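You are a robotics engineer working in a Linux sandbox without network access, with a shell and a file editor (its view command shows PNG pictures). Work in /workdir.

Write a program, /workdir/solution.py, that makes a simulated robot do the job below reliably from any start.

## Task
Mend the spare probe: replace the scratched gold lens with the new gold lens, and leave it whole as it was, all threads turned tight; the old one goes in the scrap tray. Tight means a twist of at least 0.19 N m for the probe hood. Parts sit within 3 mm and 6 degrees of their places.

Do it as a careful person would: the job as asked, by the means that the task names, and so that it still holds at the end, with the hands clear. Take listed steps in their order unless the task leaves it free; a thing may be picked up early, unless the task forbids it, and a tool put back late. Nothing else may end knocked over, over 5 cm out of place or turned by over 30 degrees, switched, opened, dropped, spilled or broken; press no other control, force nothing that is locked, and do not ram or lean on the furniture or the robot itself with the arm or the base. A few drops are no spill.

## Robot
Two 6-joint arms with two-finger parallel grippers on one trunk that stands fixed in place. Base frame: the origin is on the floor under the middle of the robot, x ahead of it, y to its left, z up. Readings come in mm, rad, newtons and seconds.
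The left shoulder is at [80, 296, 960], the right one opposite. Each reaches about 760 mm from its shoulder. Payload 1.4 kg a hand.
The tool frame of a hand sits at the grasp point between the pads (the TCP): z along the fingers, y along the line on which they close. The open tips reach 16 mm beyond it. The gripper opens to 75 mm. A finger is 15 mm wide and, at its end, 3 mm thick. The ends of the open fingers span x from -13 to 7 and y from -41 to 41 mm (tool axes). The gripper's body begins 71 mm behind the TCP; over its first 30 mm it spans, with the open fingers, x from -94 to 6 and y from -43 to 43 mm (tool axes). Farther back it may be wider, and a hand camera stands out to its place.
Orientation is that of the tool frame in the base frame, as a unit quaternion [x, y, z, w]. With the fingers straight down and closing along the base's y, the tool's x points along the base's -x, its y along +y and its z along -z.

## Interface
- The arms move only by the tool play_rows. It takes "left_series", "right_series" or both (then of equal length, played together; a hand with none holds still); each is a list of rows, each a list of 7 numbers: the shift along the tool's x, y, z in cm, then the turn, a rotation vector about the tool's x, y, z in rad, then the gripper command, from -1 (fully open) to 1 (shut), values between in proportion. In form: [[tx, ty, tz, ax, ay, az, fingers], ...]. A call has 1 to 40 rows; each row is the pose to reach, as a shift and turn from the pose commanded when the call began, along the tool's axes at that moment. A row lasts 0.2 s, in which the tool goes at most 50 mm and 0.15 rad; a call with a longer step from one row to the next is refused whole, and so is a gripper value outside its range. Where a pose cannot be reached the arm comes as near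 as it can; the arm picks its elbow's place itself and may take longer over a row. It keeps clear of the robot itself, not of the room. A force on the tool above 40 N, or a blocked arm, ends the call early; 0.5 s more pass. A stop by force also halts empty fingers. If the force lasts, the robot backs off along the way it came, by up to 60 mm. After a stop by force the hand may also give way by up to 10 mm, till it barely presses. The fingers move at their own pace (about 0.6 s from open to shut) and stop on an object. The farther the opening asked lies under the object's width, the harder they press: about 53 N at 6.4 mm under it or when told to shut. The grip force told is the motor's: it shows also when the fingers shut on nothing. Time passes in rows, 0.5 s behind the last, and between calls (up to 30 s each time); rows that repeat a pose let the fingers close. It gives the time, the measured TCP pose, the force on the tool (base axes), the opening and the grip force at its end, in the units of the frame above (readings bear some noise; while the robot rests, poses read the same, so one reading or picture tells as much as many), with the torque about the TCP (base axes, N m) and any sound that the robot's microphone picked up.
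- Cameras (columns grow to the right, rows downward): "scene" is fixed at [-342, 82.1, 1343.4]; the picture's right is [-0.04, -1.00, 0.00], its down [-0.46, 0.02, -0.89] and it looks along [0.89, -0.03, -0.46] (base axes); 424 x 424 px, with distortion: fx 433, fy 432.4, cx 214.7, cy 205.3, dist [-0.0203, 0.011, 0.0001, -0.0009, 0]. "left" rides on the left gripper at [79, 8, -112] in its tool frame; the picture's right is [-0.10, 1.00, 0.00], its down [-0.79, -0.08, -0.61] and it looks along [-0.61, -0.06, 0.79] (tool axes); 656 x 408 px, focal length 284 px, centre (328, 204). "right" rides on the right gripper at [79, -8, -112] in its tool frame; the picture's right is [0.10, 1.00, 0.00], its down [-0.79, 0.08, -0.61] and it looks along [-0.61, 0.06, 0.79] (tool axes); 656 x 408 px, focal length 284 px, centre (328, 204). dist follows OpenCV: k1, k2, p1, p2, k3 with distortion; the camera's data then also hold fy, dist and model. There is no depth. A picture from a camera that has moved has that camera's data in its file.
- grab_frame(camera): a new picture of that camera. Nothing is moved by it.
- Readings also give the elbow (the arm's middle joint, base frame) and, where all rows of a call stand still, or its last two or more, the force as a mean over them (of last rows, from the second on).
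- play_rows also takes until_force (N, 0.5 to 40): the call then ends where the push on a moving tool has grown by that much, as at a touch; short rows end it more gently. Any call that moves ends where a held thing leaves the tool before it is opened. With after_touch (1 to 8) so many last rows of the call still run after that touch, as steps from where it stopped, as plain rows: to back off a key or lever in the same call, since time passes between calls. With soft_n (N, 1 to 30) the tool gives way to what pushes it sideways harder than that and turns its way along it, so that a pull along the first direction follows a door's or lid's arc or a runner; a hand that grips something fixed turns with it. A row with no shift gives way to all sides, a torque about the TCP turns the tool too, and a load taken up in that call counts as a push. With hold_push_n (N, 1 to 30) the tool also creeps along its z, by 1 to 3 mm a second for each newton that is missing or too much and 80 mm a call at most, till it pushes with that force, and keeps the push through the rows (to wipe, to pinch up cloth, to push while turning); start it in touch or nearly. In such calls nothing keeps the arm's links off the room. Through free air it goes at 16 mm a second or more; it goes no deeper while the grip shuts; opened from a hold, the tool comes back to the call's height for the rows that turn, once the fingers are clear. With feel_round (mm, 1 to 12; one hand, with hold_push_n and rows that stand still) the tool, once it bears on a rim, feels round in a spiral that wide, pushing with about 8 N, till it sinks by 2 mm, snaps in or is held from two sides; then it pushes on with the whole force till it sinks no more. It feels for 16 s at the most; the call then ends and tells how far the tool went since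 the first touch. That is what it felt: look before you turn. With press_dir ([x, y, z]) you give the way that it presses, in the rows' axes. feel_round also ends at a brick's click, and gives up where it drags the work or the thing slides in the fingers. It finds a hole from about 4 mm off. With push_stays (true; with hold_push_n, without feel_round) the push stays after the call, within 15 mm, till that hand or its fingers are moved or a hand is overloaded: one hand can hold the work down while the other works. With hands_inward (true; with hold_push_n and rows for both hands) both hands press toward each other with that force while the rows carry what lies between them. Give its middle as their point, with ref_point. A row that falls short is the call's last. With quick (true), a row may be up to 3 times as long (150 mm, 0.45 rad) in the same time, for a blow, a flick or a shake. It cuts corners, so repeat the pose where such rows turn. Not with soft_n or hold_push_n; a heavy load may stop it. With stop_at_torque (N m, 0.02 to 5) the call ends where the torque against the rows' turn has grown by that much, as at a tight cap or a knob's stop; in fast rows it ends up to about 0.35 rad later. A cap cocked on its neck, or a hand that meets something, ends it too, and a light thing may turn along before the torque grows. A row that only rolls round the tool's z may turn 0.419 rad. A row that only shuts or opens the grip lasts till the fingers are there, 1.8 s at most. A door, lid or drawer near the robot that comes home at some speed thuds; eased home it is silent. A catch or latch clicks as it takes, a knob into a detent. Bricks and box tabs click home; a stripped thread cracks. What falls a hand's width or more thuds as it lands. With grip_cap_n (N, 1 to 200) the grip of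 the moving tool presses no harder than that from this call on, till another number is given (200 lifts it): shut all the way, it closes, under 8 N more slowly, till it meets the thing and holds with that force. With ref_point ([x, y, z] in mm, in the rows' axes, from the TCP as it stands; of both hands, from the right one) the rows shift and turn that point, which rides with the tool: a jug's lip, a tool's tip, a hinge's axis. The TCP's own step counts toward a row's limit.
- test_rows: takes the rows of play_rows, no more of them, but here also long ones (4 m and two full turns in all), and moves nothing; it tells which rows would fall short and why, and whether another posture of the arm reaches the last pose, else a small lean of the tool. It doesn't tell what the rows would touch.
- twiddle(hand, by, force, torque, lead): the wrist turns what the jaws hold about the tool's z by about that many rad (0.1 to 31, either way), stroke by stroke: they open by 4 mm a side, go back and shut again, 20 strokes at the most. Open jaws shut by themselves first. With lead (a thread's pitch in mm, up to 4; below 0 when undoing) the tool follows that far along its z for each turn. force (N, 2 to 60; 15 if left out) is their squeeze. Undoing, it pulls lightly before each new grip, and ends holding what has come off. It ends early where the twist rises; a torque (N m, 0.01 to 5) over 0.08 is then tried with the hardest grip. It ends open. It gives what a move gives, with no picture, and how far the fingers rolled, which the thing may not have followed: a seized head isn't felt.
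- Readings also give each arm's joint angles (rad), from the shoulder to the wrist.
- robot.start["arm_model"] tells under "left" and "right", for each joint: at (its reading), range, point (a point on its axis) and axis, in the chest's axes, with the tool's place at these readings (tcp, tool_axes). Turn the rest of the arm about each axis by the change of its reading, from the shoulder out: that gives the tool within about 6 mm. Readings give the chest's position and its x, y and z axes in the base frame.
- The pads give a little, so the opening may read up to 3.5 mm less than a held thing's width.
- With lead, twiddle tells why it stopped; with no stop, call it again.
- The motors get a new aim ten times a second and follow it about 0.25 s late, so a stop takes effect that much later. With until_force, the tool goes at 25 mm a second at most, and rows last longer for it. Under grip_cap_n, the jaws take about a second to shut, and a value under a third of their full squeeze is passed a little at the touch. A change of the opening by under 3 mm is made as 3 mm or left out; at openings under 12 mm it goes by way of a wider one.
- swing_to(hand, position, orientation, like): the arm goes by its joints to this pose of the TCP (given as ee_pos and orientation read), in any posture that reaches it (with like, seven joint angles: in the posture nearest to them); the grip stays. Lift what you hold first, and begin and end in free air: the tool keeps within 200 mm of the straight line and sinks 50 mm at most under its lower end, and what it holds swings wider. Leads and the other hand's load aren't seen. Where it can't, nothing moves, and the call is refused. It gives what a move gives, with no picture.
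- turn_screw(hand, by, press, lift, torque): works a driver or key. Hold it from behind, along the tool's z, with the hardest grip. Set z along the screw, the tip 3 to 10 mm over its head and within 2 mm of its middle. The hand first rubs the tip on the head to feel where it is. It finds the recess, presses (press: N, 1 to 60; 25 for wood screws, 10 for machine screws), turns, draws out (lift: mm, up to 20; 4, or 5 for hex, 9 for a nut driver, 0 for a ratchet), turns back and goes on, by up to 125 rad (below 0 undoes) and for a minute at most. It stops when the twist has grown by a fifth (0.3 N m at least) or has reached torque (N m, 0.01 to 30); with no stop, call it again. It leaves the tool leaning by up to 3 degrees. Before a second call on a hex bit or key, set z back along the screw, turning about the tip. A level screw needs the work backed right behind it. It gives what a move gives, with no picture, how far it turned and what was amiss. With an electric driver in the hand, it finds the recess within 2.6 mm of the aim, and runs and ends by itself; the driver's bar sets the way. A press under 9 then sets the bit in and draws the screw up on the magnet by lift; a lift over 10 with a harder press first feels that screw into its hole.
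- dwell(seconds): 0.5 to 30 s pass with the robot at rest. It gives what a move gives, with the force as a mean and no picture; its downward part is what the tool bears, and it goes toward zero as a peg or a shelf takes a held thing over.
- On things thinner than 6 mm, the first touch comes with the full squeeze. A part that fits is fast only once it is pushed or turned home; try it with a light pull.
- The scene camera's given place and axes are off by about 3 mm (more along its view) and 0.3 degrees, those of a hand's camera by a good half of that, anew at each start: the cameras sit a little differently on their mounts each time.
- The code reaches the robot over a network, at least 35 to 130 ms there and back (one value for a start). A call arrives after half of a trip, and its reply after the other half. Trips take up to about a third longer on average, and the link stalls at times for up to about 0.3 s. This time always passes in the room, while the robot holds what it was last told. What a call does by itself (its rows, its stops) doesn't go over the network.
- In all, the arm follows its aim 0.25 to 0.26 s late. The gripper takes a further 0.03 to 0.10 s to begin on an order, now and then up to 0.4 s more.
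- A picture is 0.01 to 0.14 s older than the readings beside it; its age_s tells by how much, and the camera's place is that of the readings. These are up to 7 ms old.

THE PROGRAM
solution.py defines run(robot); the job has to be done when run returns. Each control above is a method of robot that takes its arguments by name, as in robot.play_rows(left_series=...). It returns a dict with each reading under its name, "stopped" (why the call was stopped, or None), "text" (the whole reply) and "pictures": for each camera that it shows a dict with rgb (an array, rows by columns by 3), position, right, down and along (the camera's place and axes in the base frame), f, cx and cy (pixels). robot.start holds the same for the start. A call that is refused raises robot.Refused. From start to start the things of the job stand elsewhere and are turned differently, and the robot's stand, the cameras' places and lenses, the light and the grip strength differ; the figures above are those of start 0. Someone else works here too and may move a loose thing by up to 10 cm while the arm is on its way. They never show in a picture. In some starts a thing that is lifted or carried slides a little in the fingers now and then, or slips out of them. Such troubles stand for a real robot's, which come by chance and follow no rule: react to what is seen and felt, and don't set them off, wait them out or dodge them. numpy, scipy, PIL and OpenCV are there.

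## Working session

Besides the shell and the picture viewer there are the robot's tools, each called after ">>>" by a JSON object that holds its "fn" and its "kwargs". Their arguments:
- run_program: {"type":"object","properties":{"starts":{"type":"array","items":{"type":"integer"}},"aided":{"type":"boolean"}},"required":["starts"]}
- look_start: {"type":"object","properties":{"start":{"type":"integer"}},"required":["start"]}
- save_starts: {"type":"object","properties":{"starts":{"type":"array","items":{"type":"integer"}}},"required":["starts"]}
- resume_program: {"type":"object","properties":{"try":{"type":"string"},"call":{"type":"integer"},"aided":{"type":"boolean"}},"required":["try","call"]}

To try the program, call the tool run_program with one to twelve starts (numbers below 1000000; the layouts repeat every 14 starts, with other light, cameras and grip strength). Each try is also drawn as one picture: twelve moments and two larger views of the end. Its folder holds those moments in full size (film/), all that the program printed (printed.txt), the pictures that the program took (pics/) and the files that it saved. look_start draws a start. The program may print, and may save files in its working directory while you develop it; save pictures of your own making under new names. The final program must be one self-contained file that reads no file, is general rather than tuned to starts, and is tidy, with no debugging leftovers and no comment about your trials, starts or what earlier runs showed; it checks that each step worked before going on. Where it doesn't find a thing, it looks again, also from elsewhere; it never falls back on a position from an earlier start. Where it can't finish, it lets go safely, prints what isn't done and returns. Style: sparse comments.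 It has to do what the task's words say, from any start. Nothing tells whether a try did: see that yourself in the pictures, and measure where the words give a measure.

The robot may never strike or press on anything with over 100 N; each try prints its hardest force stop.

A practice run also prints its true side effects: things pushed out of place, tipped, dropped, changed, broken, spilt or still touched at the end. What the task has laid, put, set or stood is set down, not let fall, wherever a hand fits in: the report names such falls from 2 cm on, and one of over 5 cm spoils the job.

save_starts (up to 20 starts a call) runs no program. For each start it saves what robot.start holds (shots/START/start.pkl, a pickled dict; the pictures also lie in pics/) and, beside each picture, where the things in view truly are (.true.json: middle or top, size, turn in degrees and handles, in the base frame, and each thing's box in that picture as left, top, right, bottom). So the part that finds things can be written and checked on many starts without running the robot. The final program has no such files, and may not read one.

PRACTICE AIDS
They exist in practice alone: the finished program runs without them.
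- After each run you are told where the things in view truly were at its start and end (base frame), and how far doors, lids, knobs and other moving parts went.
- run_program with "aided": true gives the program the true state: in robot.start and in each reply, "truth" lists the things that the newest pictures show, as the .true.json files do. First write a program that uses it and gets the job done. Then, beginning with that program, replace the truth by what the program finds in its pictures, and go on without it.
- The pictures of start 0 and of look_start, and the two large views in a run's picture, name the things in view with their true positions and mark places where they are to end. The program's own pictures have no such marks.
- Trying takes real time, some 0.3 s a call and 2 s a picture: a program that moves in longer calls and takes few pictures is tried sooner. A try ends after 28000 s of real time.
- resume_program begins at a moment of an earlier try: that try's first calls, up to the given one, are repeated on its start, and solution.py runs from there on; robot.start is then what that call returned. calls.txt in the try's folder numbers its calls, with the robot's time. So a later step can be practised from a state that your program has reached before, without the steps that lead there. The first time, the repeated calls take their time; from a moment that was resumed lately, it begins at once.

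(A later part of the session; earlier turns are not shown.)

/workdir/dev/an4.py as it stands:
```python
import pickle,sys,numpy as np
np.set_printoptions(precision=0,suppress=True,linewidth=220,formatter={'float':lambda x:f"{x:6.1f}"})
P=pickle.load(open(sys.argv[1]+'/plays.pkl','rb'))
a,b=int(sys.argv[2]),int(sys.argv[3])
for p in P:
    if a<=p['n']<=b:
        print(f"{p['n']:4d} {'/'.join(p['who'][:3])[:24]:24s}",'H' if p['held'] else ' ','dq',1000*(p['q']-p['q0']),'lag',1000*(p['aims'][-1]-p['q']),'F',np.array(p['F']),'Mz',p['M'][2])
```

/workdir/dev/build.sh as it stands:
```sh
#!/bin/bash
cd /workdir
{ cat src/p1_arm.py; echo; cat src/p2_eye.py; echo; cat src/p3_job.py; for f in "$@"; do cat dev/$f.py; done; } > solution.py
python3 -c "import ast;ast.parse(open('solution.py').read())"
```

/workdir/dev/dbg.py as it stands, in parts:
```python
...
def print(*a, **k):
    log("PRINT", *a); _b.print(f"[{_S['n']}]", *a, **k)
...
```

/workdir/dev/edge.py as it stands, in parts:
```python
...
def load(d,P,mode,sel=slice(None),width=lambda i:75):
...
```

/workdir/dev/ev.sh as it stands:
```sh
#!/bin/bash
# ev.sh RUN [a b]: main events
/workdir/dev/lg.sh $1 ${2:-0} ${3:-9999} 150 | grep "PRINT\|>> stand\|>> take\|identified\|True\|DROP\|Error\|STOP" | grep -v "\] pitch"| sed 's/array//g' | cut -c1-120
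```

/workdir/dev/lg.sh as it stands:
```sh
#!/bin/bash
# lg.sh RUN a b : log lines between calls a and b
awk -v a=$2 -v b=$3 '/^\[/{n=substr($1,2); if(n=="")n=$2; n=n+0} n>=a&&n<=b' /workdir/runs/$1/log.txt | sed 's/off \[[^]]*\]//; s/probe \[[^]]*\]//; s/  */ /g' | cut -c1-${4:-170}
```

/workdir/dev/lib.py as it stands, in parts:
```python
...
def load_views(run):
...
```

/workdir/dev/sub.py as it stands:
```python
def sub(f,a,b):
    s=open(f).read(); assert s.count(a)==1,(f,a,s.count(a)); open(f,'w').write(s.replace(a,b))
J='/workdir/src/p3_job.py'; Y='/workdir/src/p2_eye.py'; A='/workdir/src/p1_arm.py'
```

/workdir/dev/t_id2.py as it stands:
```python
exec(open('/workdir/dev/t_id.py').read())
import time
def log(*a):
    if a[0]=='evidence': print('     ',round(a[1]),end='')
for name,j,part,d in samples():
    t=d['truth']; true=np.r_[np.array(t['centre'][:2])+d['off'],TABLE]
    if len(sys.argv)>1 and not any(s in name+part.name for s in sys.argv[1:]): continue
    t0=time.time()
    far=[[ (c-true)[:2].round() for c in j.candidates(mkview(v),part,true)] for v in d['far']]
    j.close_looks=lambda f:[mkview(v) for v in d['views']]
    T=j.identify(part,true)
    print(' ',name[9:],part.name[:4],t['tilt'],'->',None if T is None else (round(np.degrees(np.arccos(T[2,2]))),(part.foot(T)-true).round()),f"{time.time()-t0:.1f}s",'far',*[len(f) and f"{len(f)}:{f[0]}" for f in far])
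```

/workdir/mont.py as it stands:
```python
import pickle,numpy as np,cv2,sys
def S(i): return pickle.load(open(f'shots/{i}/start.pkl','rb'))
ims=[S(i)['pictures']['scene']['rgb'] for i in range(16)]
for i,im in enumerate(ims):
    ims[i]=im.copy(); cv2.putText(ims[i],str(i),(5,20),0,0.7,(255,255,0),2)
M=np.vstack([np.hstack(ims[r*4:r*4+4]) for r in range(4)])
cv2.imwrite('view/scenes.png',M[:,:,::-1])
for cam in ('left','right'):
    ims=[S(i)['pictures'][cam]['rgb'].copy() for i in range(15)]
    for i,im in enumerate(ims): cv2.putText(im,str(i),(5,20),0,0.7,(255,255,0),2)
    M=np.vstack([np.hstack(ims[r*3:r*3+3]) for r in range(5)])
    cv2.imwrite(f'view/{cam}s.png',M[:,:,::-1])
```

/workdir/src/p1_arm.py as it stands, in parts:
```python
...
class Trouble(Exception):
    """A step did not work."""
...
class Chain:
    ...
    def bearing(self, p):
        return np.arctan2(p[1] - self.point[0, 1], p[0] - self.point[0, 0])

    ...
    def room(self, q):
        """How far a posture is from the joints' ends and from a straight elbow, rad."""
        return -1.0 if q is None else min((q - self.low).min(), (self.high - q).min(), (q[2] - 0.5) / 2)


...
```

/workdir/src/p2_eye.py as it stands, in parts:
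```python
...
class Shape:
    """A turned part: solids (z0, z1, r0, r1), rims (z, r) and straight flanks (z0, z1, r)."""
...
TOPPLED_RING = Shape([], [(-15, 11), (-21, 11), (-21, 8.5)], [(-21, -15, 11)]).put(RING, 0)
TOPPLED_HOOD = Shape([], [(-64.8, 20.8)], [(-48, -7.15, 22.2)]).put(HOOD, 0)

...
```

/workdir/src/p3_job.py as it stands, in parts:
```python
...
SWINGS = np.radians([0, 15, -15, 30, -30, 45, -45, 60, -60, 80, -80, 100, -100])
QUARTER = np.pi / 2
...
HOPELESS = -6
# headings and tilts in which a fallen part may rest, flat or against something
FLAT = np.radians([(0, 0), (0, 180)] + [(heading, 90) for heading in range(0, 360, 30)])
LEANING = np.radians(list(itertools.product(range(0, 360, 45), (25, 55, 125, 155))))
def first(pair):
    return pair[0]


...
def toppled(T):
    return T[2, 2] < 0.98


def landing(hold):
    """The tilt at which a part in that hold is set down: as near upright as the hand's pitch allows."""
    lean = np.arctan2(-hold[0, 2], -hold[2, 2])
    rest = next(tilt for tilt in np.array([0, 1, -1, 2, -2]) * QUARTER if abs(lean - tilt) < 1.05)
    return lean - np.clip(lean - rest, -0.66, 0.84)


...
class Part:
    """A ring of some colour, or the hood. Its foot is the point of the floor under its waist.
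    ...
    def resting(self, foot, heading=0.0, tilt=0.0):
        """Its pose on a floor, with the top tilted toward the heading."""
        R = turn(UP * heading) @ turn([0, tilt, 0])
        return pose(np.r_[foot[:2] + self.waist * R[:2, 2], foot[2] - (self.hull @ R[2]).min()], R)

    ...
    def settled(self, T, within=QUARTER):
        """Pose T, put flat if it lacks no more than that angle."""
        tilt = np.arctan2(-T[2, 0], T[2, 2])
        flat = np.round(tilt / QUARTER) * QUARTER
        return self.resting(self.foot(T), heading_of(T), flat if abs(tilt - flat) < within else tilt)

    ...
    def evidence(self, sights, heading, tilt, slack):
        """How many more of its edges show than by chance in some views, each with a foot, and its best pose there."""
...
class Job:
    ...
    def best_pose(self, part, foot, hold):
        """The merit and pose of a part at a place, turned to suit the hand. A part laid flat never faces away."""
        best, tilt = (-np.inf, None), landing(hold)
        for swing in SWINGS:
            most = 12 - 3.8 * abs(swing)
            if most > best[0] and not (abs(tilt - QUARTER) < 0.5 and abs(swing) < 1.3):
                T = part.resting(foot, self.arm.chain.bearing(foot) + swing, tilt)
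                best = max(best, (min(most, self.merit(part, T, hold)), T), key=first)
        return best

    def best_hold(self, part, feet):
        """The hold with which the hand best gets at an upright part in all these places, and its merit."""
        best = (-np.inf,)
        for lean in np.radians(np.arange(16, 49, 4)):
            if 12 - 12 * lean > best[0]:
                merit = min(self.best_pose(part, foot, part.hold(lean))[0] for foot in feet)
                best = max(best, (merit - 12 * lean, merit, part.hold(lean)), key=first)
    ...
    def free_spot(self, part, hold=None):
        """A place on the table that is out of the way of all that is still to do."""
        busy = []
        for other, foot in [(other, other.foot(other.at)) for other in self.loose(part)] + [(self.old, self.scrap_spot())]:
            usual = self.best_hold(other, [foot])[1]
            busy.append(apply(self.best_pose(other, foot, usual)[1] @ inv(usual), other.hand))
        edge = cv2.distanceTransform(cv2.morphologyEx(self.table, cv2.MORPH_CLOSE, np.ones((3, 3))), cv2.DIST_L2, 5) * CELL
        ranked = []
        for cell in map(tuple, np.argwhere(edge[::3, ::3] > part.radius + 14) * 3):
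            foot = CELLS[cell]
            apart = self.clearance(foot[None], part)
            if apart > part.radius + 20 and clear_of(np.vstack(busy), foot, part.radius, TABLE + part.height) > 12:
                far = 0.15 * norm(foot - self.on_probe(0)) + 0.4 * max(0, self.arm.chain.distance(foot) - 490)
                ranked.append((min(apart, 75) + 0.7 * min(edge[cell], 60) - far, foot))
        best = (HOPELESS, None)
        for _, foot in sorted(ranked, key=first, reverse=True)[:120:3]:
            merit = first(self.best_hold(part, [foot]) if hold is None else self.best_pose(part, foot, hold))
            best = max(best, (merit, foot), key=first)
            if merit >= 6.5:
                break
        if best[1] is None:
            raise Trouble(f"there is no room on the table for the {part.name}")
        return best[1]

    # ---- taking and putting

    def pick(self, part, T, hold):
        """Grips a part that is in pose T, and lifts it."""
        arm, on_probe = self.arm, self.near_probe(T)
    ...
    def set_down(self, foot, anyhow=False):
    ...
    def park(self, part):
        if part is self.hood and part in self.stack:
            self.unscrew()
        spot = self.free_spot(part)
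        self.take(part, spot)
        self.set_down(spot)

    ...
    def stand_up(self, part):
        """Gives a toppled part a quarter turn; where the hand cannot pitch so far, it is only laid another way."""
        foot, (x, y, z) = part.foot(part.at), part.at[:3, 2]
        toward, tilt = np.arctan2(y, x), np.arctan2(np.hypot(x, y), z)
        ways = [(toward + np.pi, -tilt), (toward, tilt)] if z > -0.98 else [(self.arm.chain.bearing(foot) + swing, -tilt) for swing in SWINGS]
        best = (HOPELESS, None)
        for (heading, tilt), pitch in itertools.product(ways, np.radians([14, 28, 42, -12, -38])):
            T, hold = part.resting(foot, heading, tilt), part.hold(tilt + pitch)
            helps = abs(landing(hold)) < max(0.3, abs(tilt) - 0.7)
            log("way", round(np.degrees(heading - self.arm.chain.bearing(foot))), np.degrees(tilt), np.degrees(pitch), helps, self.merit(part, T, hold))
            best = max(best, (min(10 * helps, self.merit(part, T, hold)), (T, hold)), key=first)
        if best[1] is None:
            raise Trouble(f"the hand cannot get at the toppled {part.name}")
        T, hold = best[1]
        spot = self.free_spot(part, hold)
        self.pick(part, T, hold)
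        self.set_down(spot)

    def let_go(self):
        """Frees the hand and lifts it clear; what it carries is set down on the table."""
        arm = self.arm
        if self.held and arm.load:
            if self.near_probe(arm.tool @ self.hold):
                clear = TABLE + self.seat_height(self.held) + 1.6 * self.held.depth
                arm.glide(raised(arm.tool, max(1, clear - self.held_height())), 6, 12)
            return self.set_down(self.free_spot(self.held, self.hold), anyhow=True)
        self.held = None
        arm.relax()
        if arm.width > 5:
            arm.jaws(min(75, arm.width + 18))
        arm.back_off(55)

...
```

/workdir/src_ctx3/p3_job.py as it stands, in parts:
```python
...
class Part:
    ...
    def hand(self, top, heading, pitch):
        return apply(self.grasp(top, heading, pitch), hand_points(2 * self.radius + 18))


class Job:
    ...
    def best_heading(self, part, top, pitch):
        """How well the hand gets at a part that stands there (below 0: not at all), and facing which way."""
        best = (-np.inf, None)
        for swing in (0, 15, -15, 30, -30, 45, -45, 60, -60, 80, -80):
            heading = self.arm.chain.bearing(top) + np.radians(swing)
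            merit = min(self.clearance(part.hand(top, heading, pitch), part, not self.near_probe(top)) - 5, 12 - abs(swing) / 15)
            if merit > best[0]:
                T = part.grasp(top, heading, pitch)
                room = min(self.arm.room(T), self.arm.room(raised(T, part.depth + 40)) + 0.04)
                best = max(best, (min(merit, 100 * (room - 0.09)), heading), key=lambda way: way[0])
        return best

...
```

View /workdir/view/m.png

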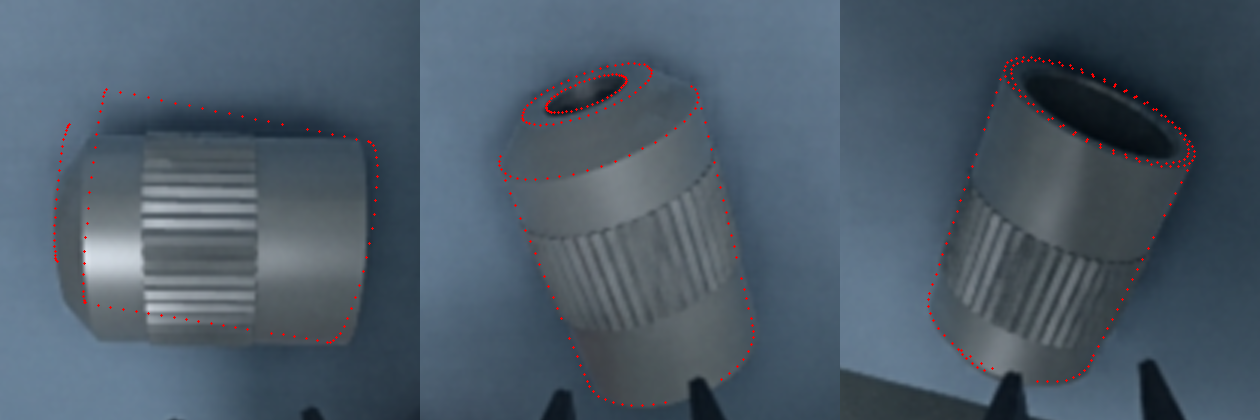

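```bash
cd /workdir; python3 - <<'E'
exec(open('dev/sub.py').read())
sub(Y,"TOPPLED_HOOD = Shape([], [(-64.8, 20.8)],","TOPPLED_HOOD = Shape([], [(-64.8, 18), (-42.4, 22.2), (-19.3, 22.2)],")
sub(J,"for heading in range(0, 360, 30)])","for heading in range(0, 360, 15)])")
sub(A,'''        """How far a posture is from the joints' ends and from a straight elbow, rad."""
        return -1.0 if q is None else min((q - self.low).min(), (self.high - q).min(), (q[2] - 0.5) / 2)
''','''        """How far a posture is from the joints' ends and from a straight or folded elbow, rad."""
        return -1.0 if q is None else min((q - self.low).min(), (self.high - q).min(), (q[2] - 0.5) / 2, 2.62 - q[2])
''')
sub(J,'''        """The merit and pose of a part at a place, turned to suit the hand. A part laid flat never faces away."""
        best, tilt = (-np.inf, None), landing(hold)
        for swing in SWINGS:
            most = 12 - 3.8 * abs(swing)
            if most > best[0] and not (abs(tilt - QUARTER) < 0.5 and abs(swing) < 1.3):
                T = part.resting(foot, self.arm.chain.bearing(foot) + swing, tilt)
                best = max(best, (min(most, self.merit(part, T, hold)), T), key=first)
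        return best
''','''        """The merit and pose of a part at a place, turned to suit the hand and, if it is laid flat, the next grip."""
        best = (-np.inf, None)
        for swing in SWINGS:
            merit = 12 - 3.8 * abs(swing)
            T = part.resting(foot, self.arm.chain.bearing(foot) + swing, landing(hold))
            if merit > best[0]:
                merit = min(merit, self.merit(part, T, hold))
            if merit > best[0] and toppled(part.settled(T)):
                merit = min(merit, first(self.best_grip(part, part.settled(T), True)))
            best = max(best, (merit, T), key=first)
        return best

    def best_grip(self, part, at, righting):
        """The merit, pose and hold of the best grip on a toppled part, among those that do or do not right it."""
        foot, (x, y, z) = part.foot(at), at[:3, 2]
        toward, tilt = np.arctan2(y, x), np.arctan2(np.hypot(x, y), z)
        ways = [(toward + np.pi, -tilt), (toward, tilt)] if z > -0.98 else [(self.arm.chain.bearing(foot) + swing, -tilt) for swing in SWINGS]
        best = (-np.inf, None, None)
        for (heading, tilt), pitch in itertools.product(ways, np.radians([14, 28, 42, -12, -38])):
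            T, hold = part.resting(foot, heading, tilt), part.hold(tilt + pitch)
            if righting == (abs(landing(hold)) < max(0.3, abs(tilt) - 0.7)):
                best = max(best, (self.merit(part, T, hold), T, hold), key=first)
        return best
''')
s=open(J).read()
a=s.index("        foot, (x, y, z) = part.foot(part.at), part.at[:3, 2]\n        toward, tilt"); b=s.index("    def let_go")
s=s[:a]+'''        best = (HOPELESS, None)
        for righting in (True, False):
            merit, T, hold = self.best_grip(part, part.at, righting)
            if best[0] < 3 and merit > best[0] + 1:
                room, spot = self.free_spot(part, hold)
                log("way True" if righting else "way relay", merit, room, spot, np.degrees(np.arctan2(-hold[0, 2], -hold[2, 2])))
                best = max(best, (min(merit, room) - 2 * (not righting), (T, hold, spot)), key=first)
        if best[1] is None:
            raise Trouble(f"the hand cannot get at the toppled {part.name}")
        T, hold, spot = best[1]
        self.pick(part, T, hold)
        self.set_down(spot)

'''+s[b:]
open(J,'w').write(s)
sub(J,'''        """A place on the table that is out of the way of all that is still to do."""''','''        """A place on the table that is out of the way of all that is still to do, after its merit."""''')
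sub(J,'''        best = (HOPELESS, None)
        for _, foot in sorted(ranked''','''        best = (-np.inf, None)
        for _, foot in sorted(ranked''')
sub(J,'''        if best[1] is None:
            raise Trouble(f"there is no room on the table for the {part.name}")
        return best[1]
''','''        return best

    def parking_spot(self, part, hold=None):
        merit, foot = self.free_spot(part, hold)
        if merit < HOPELESS:
            raise Trouble(f"there is no room on the table for the {part.name}")
        return foot
''')
sub(J,"        spot = self.free_spot(part)\n","        spot = self.parking_spot(part)\n")
sub(J,"self.set_down(self.free_spot(self.held, self.hold), anyhow=True)","self.set_down(self.parking_spot(self.held, self.hold), anyhow=True)")
sub('dev/ev.sh','True\\|','\\] way\\|')
E
sed -n '/def free_spot/,/def parking/p' src/p3_job.py; python3 dev/t_id2.py hood 8.1 12.2; python3 - <<'E'
exec(open('/workdir/dev/lib.py').read())
V={v.n:v for v in load_views('runs/022_start3')}
part=Part('hood')
S=[(V[n],np.array(f)) for n,f in ((138,[348.7,51.9,740]),(140,[348.2,44.5,740]),(142,[355.1,49.8,740]))]
print([round(part.evidence(S,h,t,1.5)[0]) for h,t in FLAT])
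E
```

```text
    def free_spot(self, part, hold=None):
        """A place on the table that is out of the way of all that is still to do, after its merit."""
        busy = []
        for other, foot in [(other, other.foot(other.at)) for other in self.loose(part)] + [(self.old, self.scrap_spot())]:
            usual = self.best_hold(other, [foot])[1]
            busy.append(apply(self.best_pose(other, foot, usual)[1] @ inv(usual), other.hand))
        edge = cv2.distanceTransform(cv2.morphologyEx(self.table, cv2.MORPH_CLOSE, np.ones((3, 3))), cv2.DIST_L2, 5) * CELL
        ranked = []
        for cell in map(tuple, np.argwhere(edge[::3, ::3] > part.radius + 14) * 3):
            foot = CELLS[cell]
            apart = self.clearance(foot[None], part)
            if apart > part.radius + 20 and clear_of(np.vstack(busy), foot, part.radius, TABLE + part.height) > 12:
                far = 0.15 * norm(foot - self.on_probe(0)) + 0.4 * max(0, self.arm.chain.distance(foot) - 490)
                ranked.append((min(apart, 75) + 0.7 * min(edge[cell], 60) - far, foot))
        best = (-np.inf, None)
        for _, foot in sorted(ranked, key=first, reverse=True)[:120:3]:
            merit = first(self.best_hold(part, [foot]) if hold is None else self.best_pose(part, foot, hold))
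            best = max(best, (merit, foot), key=first)
            if merit >= 6.5:
                break
        return best

    def parking_spot(self, part, hold=None):
      67  0.0 hood 0 -> (0, array([-0., -2.,  3.])) 6.8s far 2:[-2. -2.] 1:[ 10. -11.]
      77  10.0 hood 90 -> (90, array([1., 0., 0.])) 7.2s far 1:[ 2. -3.] 3:[-1.  3.]
      75  12.0 hood 0 -> (0, array([ 2.,  0., -1.])) 5.5s far 1:[1. 3.] 1:[ 7. -3.]
      65  12.2 blue 90 -> (90, array([ 0., -5., -2.])) 5.4s far 1:[ 0. -3.] 1:[ 1. -5.]
  3.0 hood 88 -> None 0.1s far 2:[ 249. -243.] 0
      64  4.0 hood 0 -> (0, array([ 2., -1., -1.])) 7.7s far 1:[ 3. -3.] 2:[7. 0.]
      52  8.0 hood 90 -> (90, array([ 1.,  0., -1.])) 8.0s far 1:[2. 1.] 1:[-8. 11.]
      45  8.1 red  90 -> (90, array([-1., -1., -2.])) 5.7s far 2:[1. 0.] 1:[-3. -7.]
[-19, -42, -45, -36, -21, 6, -32, -53, -50, -25, -3, -43, -37, -36, -35, -39, 47, 67, -28, -42, -42, -40, -17, -19, -44, -47]
```

```bash
cd /workdir; python3 - <<'E'
exec(open('dev/sub.py').read())
sub(J,'''        best = (-np.inf, None)
        for _, foot in sorted(ranked, key=first, reverse=True)[:120:3]:
''','''        best, ranked = (-np.inf, None), sorted(ranked, key=first, reverse=True)
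        for _, foot in ranked[:120:3] + ranked[120:600:12]:
''')
sub(J,'"""A place on the table that is out of the way of all that is still to do, after its merit."""','"""The merit of the best place on the table that is out of the way of all that is still to do, and that place."""')
E
dev/build.sh dbg drop
```

```text
(no output)
```

>>> {"fn": "run_program", "kwargs": {"starts": [0,8,3,6,9], "aided": true}}

```text
start 0: the program ran to its end; ended at 542 s after 278 calls; force stops 0; side effects: none; picture: runs/023_start0/film.png
truly, at the start (base frame, mm): gold lens middle [500.0, -53.0, 750.0], turned 78.0 degrees; red stop ring middle [442.0, 159.0, 849.0], turned -45.0 degrees; probe hood middle [442.0, 159.0, 837.0], turned -45.0 degrees; scrap tray top [450.0, 34.0, 743.0], turned -38.0 degrees; leaflet middle [553.0, 325.0, 873.0], turned -47.0 degrees; scrap tray middle [450.0, 34.0, 752.0], turned -38.0 degrees
truly, at the end (base frame, mm): gold lens middle [500.0, -53.0, 750.0], turned 78.0 degrees; blue lens middle [512.0, 105.0, 750.0], turned -126.0 degrees; red stop ring middle [386.0, 268.0, 750.0], turned -28.0 degrees; probe hood middle [342.0, 100.0, 772.0], turned 126.0 degrees; scratched gold lens middle [452.0, 30.0, 754.0], turned -58.0 degrees; scrap tray top [450.0, 34.0, 743.0], turned -38.0 degrees; leaflet middle [553.0, 325.0, 873.0], turned -47.0 degrees; scrap tray middle [450.0, 34.0, 752.0], turned -38.0 degrees
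[218] Mishap: it slipped out of the fingers.

start 8: the program ran to its end; ended at 613 s after 348 calls; force stops 0; side effects: none; picture: runs/023_start8/film.png
truly, at the start (base frame, mm): gold lens middle [498.0, 64.0, 750.0], turned -98.0 degrees; red stop ring middle [407.0, 124.0, 849.0], turned -45.0 degrees; probe hood middle [407.0, 124.0, 837.0], turned -45.0 degrees; scrap tray top [384.0, -74.0, 743.0], turned -79.0 degrees; scrap tray middle [384.0, -74.0, 752.0], turned -79.0 degrees; optical flat case middle [166.0, 350.0, 749.0], turned -47.0 degrees; leaflet middle [571.0, 369.0, 873.0], turned -47.0 degrees
truly, at the end (base frame, mm): gold lens middle [498.0, 64.0, 750.0], turned -98.0 degrees; red stop ring middle [406.0, 124.0, 849.0], turned -45.0 degrees; probe hood middle [237.0, 116.0, 762.0], turned 137.0 degrees; scrap tray top [385.0, -80.0, 743.0], turned -77.0 degrees; scrap tray middle [385.0, -80.0, 752.0], turned -77.0 degrees; leaflet middle [571.0, 369.0, 873.0], turned -47.0 degrees; optical flat case middle [166.0, 350.0, 749.0], turned -47.0 degrees; brown mailer right back ear middle [64.0, 490.0, 741.0], turned to 0.0 degrees (shut 90.0, open 0.0); brown mailer right lid wing middle [115.0, 556.0, 741.0], turned to 0.0 degrees (shut 90.0, open 0.0)
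truly, parts that move: brown mailer right back ear turns from 90 (shut) to 0 (open) degrees: 0 at the start, 0 to 0 on the way, 0 at the end; brown mailer right lid wing turns from 90 (shut) to 0 (open) degrees: 0 at the start, 0 to 0 on the way, 0 at the end
[121] Mishap: DEV drop.
[155] Mishap: the hand does not get down to the hood.
[182] Mishap: the hand does not get down to the hood.
[209] Mishap: the hand does not get down to the hood.
[236] Mishap: the hand does not get down to the hood.
[263] Mishap: the hand does not get down to the hood.
[290] Mishap: the hand does not get down to the hood.
[317] Mishap: the hand does not get down to the hood.
[344] Mishap: the hand does not get down to the hood.
[344] Stopped: the same step keeps failing. Not done: the scratched lens is not in the tray; the hood is not on the probe; the new lens is not on the probe; the hood is not checked as tight.

start 3: the program ran to its end; ended at 764 s after 387 calls; force stops 0; side effects: none; picture: runs/023_start3/film.png
truly, at the start (base frame, mm): gold lens middle [543.0, -96.0, 750.0], turned 157.0 degrees; probe hood middle [442.0, 159.0, 837.0], turned -45.0 degrees; scrap tray top [482.0, 16.0, 743.0], turned 92.0 degrees; optical flat case middle [202.0, 385.0, 749.0], turned -47.0 degrees; brown mailer right lid wing middle [151.0, 592.0, 741.0], turned to 0.0 degrees (shut 90.0, open 0.0); brown mailer right back ear middle [99.0, 525.0, 741.0], turned to 0.0 degrees (shut 90.0, open 0.0); brown mailer right outer wall middle [48.0, 461.0, 741.0], turned to -0.0 degrees (shut 90.0, open 0.0); brown mailer lid middle [81.0, 661.0, 741.0], turned to -0.0 degrees (shut 90.0, open 0.0); scrap tray middle [482.0, 16.0, 752.0], turned 92.0 degrees;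 brown mailer back wall middle [23.0, 603.0, 741.0], turned to -0.0 degrees (shut 90.0, open 0.0); brown mailer tuck flap middle [136.0, 716.0, 741.0], turned to -0.0 degrees (shut 90.0, open 0.0); leaflet middle [237.0, 817.0, 873.0], turned -45.0 degrees; brown mailer middle [-35.0, 544.0, 741.0], turned -45.0 degrees; leaflet middle [528.0, 306.0, 873.0], turned -47.0 degrees
truly, at the end (base frame, mm): gold lens middle [543.0, -96.0, 750.0], turned 157.0 degrees; blue lens middle [272.0, 138.0, 750.0], turned -142.0 degrees; red stop ring middle [354.0, 239.0, 750.0], turned 14.0 degrees; probe hood middle [363.0, 77.0, 772.0], turned -143.0 degrees; scratched gold lens middle [485.0, 14.0, 754.0], turned -29.0 degrees; scrap tray top [482.0, 15.0, 743.0], turned 92.0 degrees; leaflet middle [528.0, 306.0, 873.0], turned -47.0 degrees; scrap tray middle [482.0, 15.0, 752.0], turned 92.0 degrees; brown mailer right back ear middle [99.0, 525.0, 741.0], turned to 0.0 degrees (shut 90.0, open 0.0); brown mailer right outer wall middle [48.0, 461.0, 741.0], turned to -0.0 degrees (shut 90.0, open 0.0)
truly, parts that move: brown mailer right lid wing turns from 90 (shut) to 0 (open) degrees: 0 at the start, 0 to 0 on the way, 0 at the end; brown mailer right back ear turns from 90 (shut) to 0 (open) degrees: 0 at the start, 0 to 0 on the way, 0 at the end; brown mailer right outer wall turns from 90 (shut) to 0 (open) degrees: -0 at the start, -0 to -0 on the way, -0 at the end; brown mailer lid turns from 90 (shut) to 0 (open) degrees: -0 at the start, -0 to -0 on the way, -0 at the end; brown mailer back wall turns from 90 (shut) to 0 (open) degrees: -0 at the start, -0 to -0 on the way, -0 at the end; brown mailer tuck flap turns from 90 (shut) to 0 (open) degrees: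 -0 at the start, -0 to -0 on the way, -0 at the end; brown mailer right inner wall turns from 90 (shut) to 0 (open) degrees: 0 at the start, 0 to 0 on the way, 0 at the end
[140] Mishap: DEV drop.
[221] Mishap: DEV drop.
[328] Mishap: DEV drop.

start 6: the program ran to its end; ended at 521 s after 251 calls; force stops 0; side effects: none; picture: runs/023_start6/film.png
truly, at the start (base frame, mm): gold lens middle [563.0, 77.0, 750.0], turned -58.0 degrees; probe hood middle [513.0, 159.0, 837.0], turned -45.0 degrees; scrap tray top [514.0, -56.0, 743.0], turned -112.0 degrees; scrap tray middle [514.0, -56.0, 752.0], turned -112.0 degrees; optical flat case middle [272.0, 385.0, 749.0], turned -47.0 degrees; leaflet middle [620.0, 306.0, 873.0], turned -47.0 degrees
truly, at the end (base frame, mm): gold lens middle [563.0, 77.0, 750.0], turned -58.0 degrees; probe hood middle [513.0, 159.0, 841.0], turned 123.0 degrees; scrap tray top [514.0, -56.0, 743.0], turned -112.0 degrees; scrap tray middle [514.0, -56.0, 752.0], turned -112.0 degrees; leaflet middle [620.0, 306.0, 873.0], turned -47.0 degrees
[122] Mishap: it slipped out of the fingers.
[140] Mishap: it slipped out of the fingers.
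[159] Mishap: it slipped out of the fingers.
[176] Mishap: it slipped out of the fingers.
[194] Mishap: it slipped out of the fingers.
[210] Mishap: it slipped out of the fingers.
[230] Mishap: it slipped out of the fingers.
[245] Mishap: it slipped out of the fingers.
[248] Stopped: the same step keeps failing. Not done: the scratched lens is not in the tray; the new lens is not on the probe; the hood is not checked as tight.

start 9: the program ran to its end; ended at 615 s after 324 calls; force stops 0; side effects: none; picture: runs/023_start9/film.png
truly, at the start (base frame, mm): gold lens middle [434.0, 3.0, 750.0], turned -13.0 degrees; red stop ring middle [442.0, 159.0, 849.0], turned -45.0 degrees; probe hood middle [442.0, 159.0, 837.0], turned -45.0 degrees; scrap tray top [547.0, 127.0, 743.0], turned 57.0 degrees; scrap tray middle [547.0, 127.0, 752.0], turned 57.0 degrees; leaflet middle [605.0, 387.0, 873.0], turned -50.0 degrees
truly, at the end (base frame, mm): gold lens middle [434.0, 3.0, 750.0], turned -13.0 degrees; blue lens middle [487.0, 243.0, 750.0], turned 70.0 degrees; probe hood middle [363.0, 79.0, 772.0], turned 175.0 degrees; scratched gold lens middle [552.0, 126.0, 754.0], turned -54.0 degrees; scrap tray top [547.0, 127.0, 743.0], turned 57.0 degrees; leaflet middle [605.0, 387.0, 873.0], turned -50.0 degrees; scrap tray middle [547.0, 127.0, 752.0], turned 57.0 degrees; brown mailer right outer wall middle [48.0, 461.0, 741.0], turned to -0.0 degrees (shut 90.0, open 0.0)
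truly, parts that move: brown mailer right outer wall turns from 90 (shut) to 0 (open) degrees: -0 at the start, -0 to -0 on the way, -0 at the end; brown mailer right front ear turns from 90 (shut) to 0 (open) degrees: -0 at the start, -0 to -0 on the way, -0 at the end; brown mailer right inner wall turns from 90 (shut) to 0 (open) degrees: 0 at the start, 0 to 0 on the way, 0 at the end; brown mailer right lid wing turns from 90 (shut) to 0 (open) degrees: 0 at the start, 0 to 0 on the way, 0 at the end; brown mailer right back ear turns from 90 (shut) to 0 (open) degrees: 0 at the start, 0 to 0 on the way, 0 at the end
[139] Mishap: DEV drop.
[212] Mishap: DEV drop.
[261] Mishap: DEV drop.
```

```bash
cd /workdir; echo == 6; dev/lg.sh 023_start6 100 160 150 | grep -v "check_probe\|cands" | head -30; python3 - <<'E'
import pickle,numpy as np
np.set_printoptions(precision=1,suppress=True,linewidth=220)
P=pickle.load(open('runs/023_start6/plays.pkl','rb'))
for p in P:
    if 106<=p['n']<=122 or 134<=p['n']<=140: print(p['n'],p['who'][:3],p['tool'],round(p['width'],1),np.array(p['F']),(1000*(p['aims'][-1]-p['q'])).round())
E
echo == 8; dev/ev.sh 023_start8 120 182; python3 dev/an4.py runs/023_start8 146 155; grep -i "slip\|left the\|held" runs/023_start6/calls.txt | head -3; ls runs/023_start6
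```

```text
== 6
[ 121 280.1] STOP play_rows stopped in row 5 (left hand): the held thing left the tool; the commanded pose is now the measured one | t: 280.1 left_ee_
[ 122 282.1] PRINT Mishap: it slipped out of the fingers.
[ 122 282.1] >> let_go
[ 124 285.7] >> locate hood [511.2 175.9 915.8]
[ 125 285.7] look 13 ['0.30'] 
[ 125 285.7] >> unscrew
[ 131 294.8] look 14 ['0.81'] 
[ 133 299.1] look 15 ['0.89'] 
[ 139 312.9] STOP play_rows stopped in row 22 (left hand): the held thing left the tool; the commanded pose is now the measured one | t: 312.9 left_ee
[ 140 315.0] PRINT Mishap: it slipped out of the fingers.
[ 140 315.0] >> let_go
[ 142 318.6] >> locate hood [468.6 170. 856.1]
[ 143 318.6] look 16 ['0.68'] 
[ 143 318.6] >> unscrew
[ 149 327.7] look 17 ['0.81'] 
[ 151 332.0] look 18 ['0.92'] 
[ 158 348.0] STOP play_rows stopped in row 23 (left hand): the held thing left the tool; the commanded pose is now the measured one | t: 348.0 left_ee
[ 159 350.1] PRINT Mishap: it slipped out of the fingers.
[ 159 350.1] >> let_go
106 ['creep', 'glide', 'pick'] [509.8 176.8 852.9] 42.2 [ 1.5  0.5 -1.8] [  1. -41.  -2.  16.  -3. -10.]
107 ['creep', 'glide', 'pick'] [510.1 176.2 855.4] 42.2 [ 3.8 -0.7 -1.4] [  0. -41.  -1.  19.  -2.  14.]
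108 ['creep', 'glide', 'pick'] [509.4 176.6 855.7] 42.2 [ 3.7 -0.2 -2. ] [ -0. -46.  -1.  20.  -5. -11.]
109 ['creep', 'glide', 'pick'] [509.  176.7 858.9] 42.2 [ 2.6 -1.6 -0.6] [  1. -45.  -1.  17.  -1.  13.]
110 ['creep', 'glide', 'pick'] [509.1 176.3 859.4] 42.2 [ 3.6 -1.1 -1.3] [ -1. -46.  -1. -17.  -3.   1.]
111 ['creep', 'glide', 'pick'] [509.2 176.4 860. ] 42.2 [ 3.  -1.  -2.4] [ -0. -47.  -1. -19.  -3. -10.]
112 ['creep', 'glide', 'pick'] [507.7 177.  863.5] 42.2 [-0.8  0.7 -1.7] [ -0. -12. -24.  16.  -5. -11.]
113 ['creep', 'glide', 'pick'] [509.5 176.6 868.8] 42.2 [-2.4  0.9 -1.8] [  0. -10. -25.  19.  -3.   0.]
114 ['creep', 'glide', 'pick'] [510.6 176.2 876.6] 42.2 [-2.2  1.2 -2.5] [ -0. -11. -16.  13.  -3.  14.]
115 ['creep', 'glide', 'pick'] [509.7 176.7 883. ] 42.2 [ 2.8 -1.3 -1.4] [  1. -45.  -0.  11.  -1.  15.]
116 ['creep', 'glide', 'pick'] [508.8 176.2 885.1] 42.2 [-2.4  0.6 -2.4] [ -2. -10. -29.  22.  -5.  12.]
117 ['creep', 'glide', 'pick'] [511.1 176.3 893.6] 42.2 [-1.1 -0.5 -1. ] [  0. -10. -18.  17.  11. -13.]
118 ['creep', 'glide', 'pick'] [508.3 176.4 896.8] 42.2 [-3.3  0.7 -1.6] [ -0. -10. -27.  20. -15. -10.]
119 ['creep', 'glide', 'pick'] [510.3 177.1 904.2] 42.2 [-2.8  0.7 -2.9] [  1. -10. -19.  14.   9.  12.]
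120 ['creep', 'glide', 'pick'] [509.2 176.7 910.3] 42.2 [ 3.7 -0.5 -1.2] [  0. -43.  -2.  11. -14.   1.]
122 ['creep', 'glide', 'pick'] [511.2 175.9 915.8] 0.0 [ 0.1 -0.1  0.3] [ -2. -10. -18.  18.  -5.  12.]
134 ['creep', 'settle', 'grip_hood'] [518.2 181.  853.8] 70.3 [ 3.5 -0.8 -0.5] [ -9. -40.   3.  10. -20. -10.]
135 ['creep', 'settle', 'grip_hood'] [516.6 179.6 849.9] 70.3 [-3.9  0.7  0.4] [ -2.  25.  -4.  14. -18. -11.]
136 ['creep', 'settle', 'grip_hood'] [515.5 180.1 851.7] 70.3 [ 1.4  0.6 -1.1] [ -1. -39.  -2.  11.   9.  -2.]
137 ['relax', 'clamp', 'grip_hood'] [516.1 179.6 850.8] 70.3 [-1.6  0.  -0.7] [ 0. -9. -2. -0. -1. -0.]
138 ['jaws', 'clamp', 'grip_hood'] [516.3 178.8 851.1] 42.2 [-0.6 -0.2 -0.4] [-2. -8. -2.  1. -3. -0.]
140 ['follow', 'revolve', 'unscrew'] [468.6 170.  856.1] 0.0 [-0.4 -0.2  0.8] [  -8.  163. -250.  214.  201. 1151.]
== 8
[ 121 283.5] PRINT Mishap: DEV drop.
[ 132 303.2] identified hood [279.5 -42.3 740. ] None
[ 139 317.4] identified hood [244.8 115.7 740. ] (([217.5, 92.9, 762.5]), ([-0.7, -0.7, 0. ]))
[ 139 317.4] >> stand_up hood
[ 139 317.4] way True 12.0 11.01 [492. 196. 740.] 52.0
[ 141 327.8] STOP play_rows None | t: 327.8 left_ee_pos: [235.1, 119.7, 831.4] left_orientation: [0.865, 0.493, 0.066, -
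[ 143 328.7] STOP play_rows None | t: 328.7 left_ee_pos: [235.6, 120.0, 831.7] left_orientation: [0.865, 0.494, 0.068, -
[ 144 329.4] STOP play_rows None | t: 329.4 left_ee_pos: [235.6, 119.9, 831.8] left_orientation: [0.865, 0.494, 0.068, -
[ 145 330.2] STOP play_rows None | t: 330.2 left_ee_pos: [235.6, 119.8, 831.8] left_orientation: [0.865, 0.494, 0.068, -
[ 146 331.1] STOP play_rows None | t: 331.1 left_ee_pos: [235.6, 119.7, 831.9] left_orientation: [0.865, 0.494, 0.068, -
[ 147 331.9] STOP play_rows None | t: 331.9 left_ee_pos: [235.6, 119.6, 831.9] left_orientation: [0.865, 0.494, 0.068, -
[ 148 332.7] STOP play_rows None | t: 332.7 left_ee_pos: [235.7, 119.5, 831.9] left_orientation: [0.865, 0.494, 0.068, -
[ 149 333.5] STOP play_rows None | t: 333.5 left_ee_pos: [235.7, 119.4, 831.9] left_orientation: [0.865, 0.494, 0.068, -
[ 150 334.3] STOP play_rows None | t: 334.3 left_ee_pos: [235.7, 119.3, 832.0] left_orientation: [0.865, 0.494, 0.068, -
[ 151 335.1] STOP play_rows None | t: 335.1 left_ee_pos: [236.0, 119.2, 831.8] left_orientation: [0.865, 0.494, 0.068, -
[ 153 336.0] STOP play_rows None | t: 336.0 left_ee_pos: [236.0, 119.1, 831.8] left_orientation: [0.865, 0.494, 0.068, -
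[ 154 336.8] STOP play_rows None | t: 336.8 left_ee_pos: [236.0, 119.1, 831.9] left_orientation: [0.865, 0.494, 0.068, -
[ 155 336.8] PRINT Mishap: the hand does not get down to the hood.
[ 166 356.1] identified hood [242.2 120.2 740. ] (([217.4, 92.6, 762.6]), ([-0.7, -0.7, 0. ]))
[ 166 356.1] >> stand_up hood
[ 166 356.1] way True 12.0 11.01 [492. 196. 740.] 52.0
[ 168 366.1] STOP play_rows None | t: 366.1 left_ee_pos: [234.8, 124.1, 836.1] left_orientation: [0.862, 0.494, 0.088, -
[ 170 367.0] STOP play_rows None | t: 367.0 left_ee_pos: [235.8, 125.2, 836.8] left_orientation: [0.861, 0.494, 0.093, -
[ 171 367.8] STOP play_rows None | t: 367.8 left_ee_pos: [235.8, 125.1, 836.8] left_orientation: [0.861, 0.494, 0.093, -
[ 172 368.6] STOP play_rows None | t: 368.6 left_ee_pos: [235.9, 125.0, 836.8] left_orientation: [0.861, 0.494, 0.093, -
[ 173 369.4] STOP play_rows None | t: 369.4 left_ee_pos: [235.9, 124.9, 836.8] left_orientation: [0.861, 0.494, 0.093, -
[ 174 370.2] STOP play_rows None | t: 370.2 left_ee_pos: [235.9, 124.8, 836.9] left_orientation: [0.861, 0.494, 0.093, -
[ 175 371.0] STOP play_rows None | t: 371.0 left_ee_pos: [235.9, 124.7, 836.9] left_orientation: [0.861, 0.494, 0.093, -
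[ 176 371.8] STOP play_rows None | t: 371.8 left_ee_pos: [235.8, 124.6, 836.8] left_orientation: [0.861, 0.494, 0.093, -
[ 177 372.6] STOP play_rows None | t: 372.6 left_ee_pos: [235.8, 124.6, 836.9] left_orientation: [0.861, 0.494, 0.094, -
[ 178 373.4] STOP play_rows None | t: 373.4 left_ee_pos: [235.8, 124.5, 836.9] left_orientation: [0.861, 0.494, 0.094, -
[ 180 374.4] STOP play_rows None | t: 374.4 left_ee_pos: [235.9, 124.4, 836.9] left_orientation: [0.861, 0.494, 0.094, -
[ 181 375.1] STOP play_rows None | t: 375.1 left_ee_pos: [235.9, 124.3, 836.9] left_orientation: [0.861, 0.494, 0.094, -
[ 182 375.1] PRINT Mishap: the hand does not get down to the hood.
 146 creep/settle/pick          dq [   0.1   -0.2   -0.2    0.0   -0.0    0.0] lag [ 239.2  150.2  -58.1   58.3  343.7   96.6] F [  -1.4    2.9   -0.9] Mz -0.05
 147 creep/settle/pick          dq [   1.1    0.1   -0.0   -0.1    0.6   -0.1] lag [ 238.1  150.0  -58.1   58.4  343.2   96.6] F [  -0.1    2.5   -0.8] Mz -0.03
 148 creep/settle/pick          dq [  -0.1    0.0   -0.2   -0.2    0.0   -0.0] lag [ 237.3  150.2  -58.0   58.8  343.2   96.6] F [   0.1    3.2   -0.7] Mz -0.04
 149 creep/settle/pick          dq [   0.1    0.0   -0.1   -0.1   -0.1   -0.0] lag [ 238.1  150.2  -58.0   58.8  343.4   96.5] F [  -0.6    4.2    0.0] Mz -0.03
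 150 creep/settle/pick          dq [   0.0    0.3   -1.0    0.6   -0.1    0.1] lag [ 238.1  149.9  -57.1   58.2  343.5   96.3] F [  -0.5    2.7    0.2] Mz -0.02
 151 follow/move/pick           dq [  -0.4    0.5   -0.3   -0.7    0.2   -0.1] lag [ 256.1  395.1  -72.9  -47.5  398.7  131.2] F [  -1.8    2.8    0.2] Mz -0.04
 153 creep/glide/pick           dq [   0.1    0.0   -0.1   -0.1   -0.1   -0.0] lag [ 237.2  157.6  -50.8   44.3  343.8   94.5] F [  -0.1    1.4    0.3] Mz -0.03
 154 creep/glide/pick           dq [   0.0   -0.2   -0.0    0.1    0.0    0.0] lag [ 237.2  157.7  -50.8   44.3  343.8   94.4] F [  -0.7    3.3    0.1] Mz -0.02
calls.txt
film
film.png
log.txt
map.png
pics
plays.pkl
printed.txt
solution.py
v0003.jpg
v0005.jpg
v0007.jpg
v0009.jpg
v0012.jpg
v0015.jpg
v0017.jpg
v0023.jpg
v0025.jpg
v0090.jpg
v0093.jpg
v0096.jpg
v0125.jpg
v0131.jpg
v0133.jpg
v0143.jpg
v0149.jpg
v0151.jpg
v0162.jpg
v0167.jpg
v0169.jpg
v0179.jpg
v0185.jpg
v0187.jpg
v0197.jpg
v0203.jpg
v0205.jpg
v0213.jpg
v0222.jpg
v0224.jpg
v0233.jpg
v0239.jpg
v0241.jpg
v0248.jpg
views.pkl
```

```bash
cd /workdir; grep "STOP" runs/023_start6/log.txt | cut -c1-420 | sed 's/stopped in row/row/; s/left_//g; s/the commanded pose is now the measured one//'; dev/lg.sh 023_start6 90 151 150 | grep "check_probe\|T probe"; grep -h "^\[  *\(9[36]\|13[13]\|125\) .*look" runs/023_start6/log.txt | cut -c1-150; python3 dev/an4.py runs/023_start6 78 82;  python3 dev/mont.py runs/023_start6/v0{125,133,143,151}.jpg -c 2 -s 0.5 -g 1
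```

```text
[ 121  280.1] STOP play_rows row 5 (left hand): the held thing left the tool;  | t: 280.1 ee_pos: [507.6, 161.0, 915.5] orientation: [0.081, 0.986, -0.053, 0.134] ft_force: [-2.4, 0.3, -1.2] mean force: [-2.24, 0.7, -1.95] ft_torque: [-0.01, -0.09, -0.04] gripper_width: 27.7 grasp_force: 0.1 joint angles: [0.272, 0.703, 0.0, 
[ 139  312.9] STOP play_rows row 22 (left hand): the held thing left the tool;  | t: 312.9 ee_pos: [466.8, 155.8, 855.2] orientation: [-0.132, 0.99, -0.004, 0.053] ft_force: [-0.8, 0.0, 2.0] ft_torque: [0.08, -0.14, 0.0] gripper_width: 0.0 grasp_force: 40.1 joint angles: [0.3, 0.742, 0.0, 1.292, 1.009, 1.607, 0.564] elbow: [2
[ 158  348.0] STOP play_rows row 23 (left hand): the held thing left the tool;  | t: 348.0 ee_pos: [467.0, 155.2, 855.5] orientation: [-0.144, 0.988, -0.003, 0.052] ft_force: [-0.4, -1.1, 2.2] ft_torque: [0.04, -0.09, -0.04] gripper_width: 0.0 grasp_force: 40.1 joint angles: [0.3, 0.745, 0.0, 1.286, 1.016, 1.611, 0.59] elbow:
[ 175  379.5] STOP play_rows row 22 (left hand): the held thing left the tool;  | t: 379.5 ee_pos: [466.3, 156.3, 854.7] orientation: [-0.132, 0.99, -0.004, 0.052] ft_force: [-0.2, -0.4, 2.9] ft_torque: [0.1, -0.13, 0.03] gripper_width: 0.0 grasp_force: 40.0 joint angles: [0.3, 0.742, 0.0, 1.295, 1.007, 1.607, 0.562] elbow: [
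[ 193  413.1] STOP play_rows row 23 (left hand): the held thing left the tool;  | t: 413.1 ee_pos: [466.8, 155.3, 855.0] orientation: [-0.145, 0.988, 0.0, 0.053] ft_force: [-0.5, -0.8, 2.6] ft_torque: [0.09, -0.15, 0.01] gripper_width: 0.0 grasp_force: 39.6 joint angles: [0.302, 0.744, 0.0, 1.29, 1.012, 1.616, 0.592] elbow: [
[ 209  443.1] STOP play_rows row 22 (left hand): the held thing left the tool;  | t: 443.1 ee_pos: [467.5, 156.2, 856.5] orientation: [-0.123, 0.991, -0.007, 0.054] ft_force: [-0.7, -0.8, 1.9] ft_torque: [0.05, -0.04, -0.03] gripper_width: 0.0 grasp_force: 40.4 joint angles: [0.298, 0.738, 0.0, 1.293, 1.005, 1.602, 0.543] elb
[ 229  479.3] STOP play_rows row 22 (left hand): the held thing left the tool;  | t: 479.3 ee_pos: [466.7, 156.5, 855.7] orientation: [-0.122, 0.991, -0.005, 0.052] ft_force: [-0.1, -0.8, 2.7] ft_torque: [0.08, -0.07, -0.03] gripper_width: 0.0 grasp_force: 40.6 joint angles: [0.298, 0.742, 0.0, 1.29, 1.009, 1.604, 0.541] elbo
[ 244  507.7] STOP play_rows row 22 (left hand): the held thing left the tool;  | t: 507.7 ee_pos: [466.2, 156.5, 855.0] orientation: [-0.122, 0.991, -0.005, 0.051] ft_force: [-1.6, 0.0, 2.7] ft_torque: [0.08, -0.16, -0.02] gripper_width: 0.0 grasp_force: 40.6 joint angles: [0.298, 0.744, 0.0, 1.29, 1.011, 1.604, 0.543] elbow
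 T probe hood: [513.0, 159.0, 841.0] z[809.0, 873.0] tilt 0 yaw 121.0
[ 125 285.7] check_probe hood 0 0.94 [ 0.3 -1.3 -1.5] [0.1 0.1] None
[ 143 318.6] check_probe hood 0 0.9 [-0.1 0.2 0.2] [-0. 0.1] None
[  93  237.1] look 11 ['0.80'] probe [515.  175.5] off [  -3.9   -9.1    8.9   -6.5   49.7 -112.6]
[  96  240.4] look 12 ['0.80'] probe [515.  175.4] off [  -4.8   -8.    10.    -6.2   48.5 -113.1]
[ 125  285.7] look 13 ['0.30'] probe [515.  175.4] off [  -4.5   -8.3    9.5   -6.4   49.  -113. ]
[ 131  294.8] look 14 ['0.81'] probe [515.  175.3] off [  -5.9   -8.5    8.6   -6.5   47.8 -112.8]
[ 133  299.1] look 15 ['0.89'] probe [515.  175.4] off [  -3.4   -8.1    8.3   -7.5   51.6 -113. ]
  78 jaws/loosen_grip/unscrew   dq [  -0.6   -0.3    0.7   -1.0   -0.5   -0.2] lag [   2.3    1.5    2.4   -2.7   -0.9   -1.4] F [   1.8   -0.7    0.8] Mz 0.01
  79 follow/revolve/grip_hood   dq [ -34.2    7.4  -12.3   11.4 -542.3 -3161.9] lag [  -5.3   22.2   -8.6   12.8  -22.9  -17.8] F [  -3.8    0.8    0.1] Mz 0.04
  80 relax/clamp/grip_hood      dq [   1.0   -0.3    0.1   -2.7    0.4   -4.0] lag [  -1.0    2.9   -0.5   -1.2   -3.2    3.4] F [  -1.5   -0.1   -0.1] Mz 0.01
  81 jaws/clamp/grip_hood       dq [   0.4   -0.0    0.2    5.2   -0.2    0.0] lag [  -1.4    2.9   -0.7   -6.4   -3.0    3.4] F [  -4.2    0.4    0.2] Mz 0.05
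  82 follow/revolve/unscrew     dq [  36.4  -11.3   20.4  -16.5  546.2 3172.9] lag [   3.9   34.2  -30.0   26.8   24.9   19.0] F [  -5.2    0.5   -0.8] Mz -0.06
```

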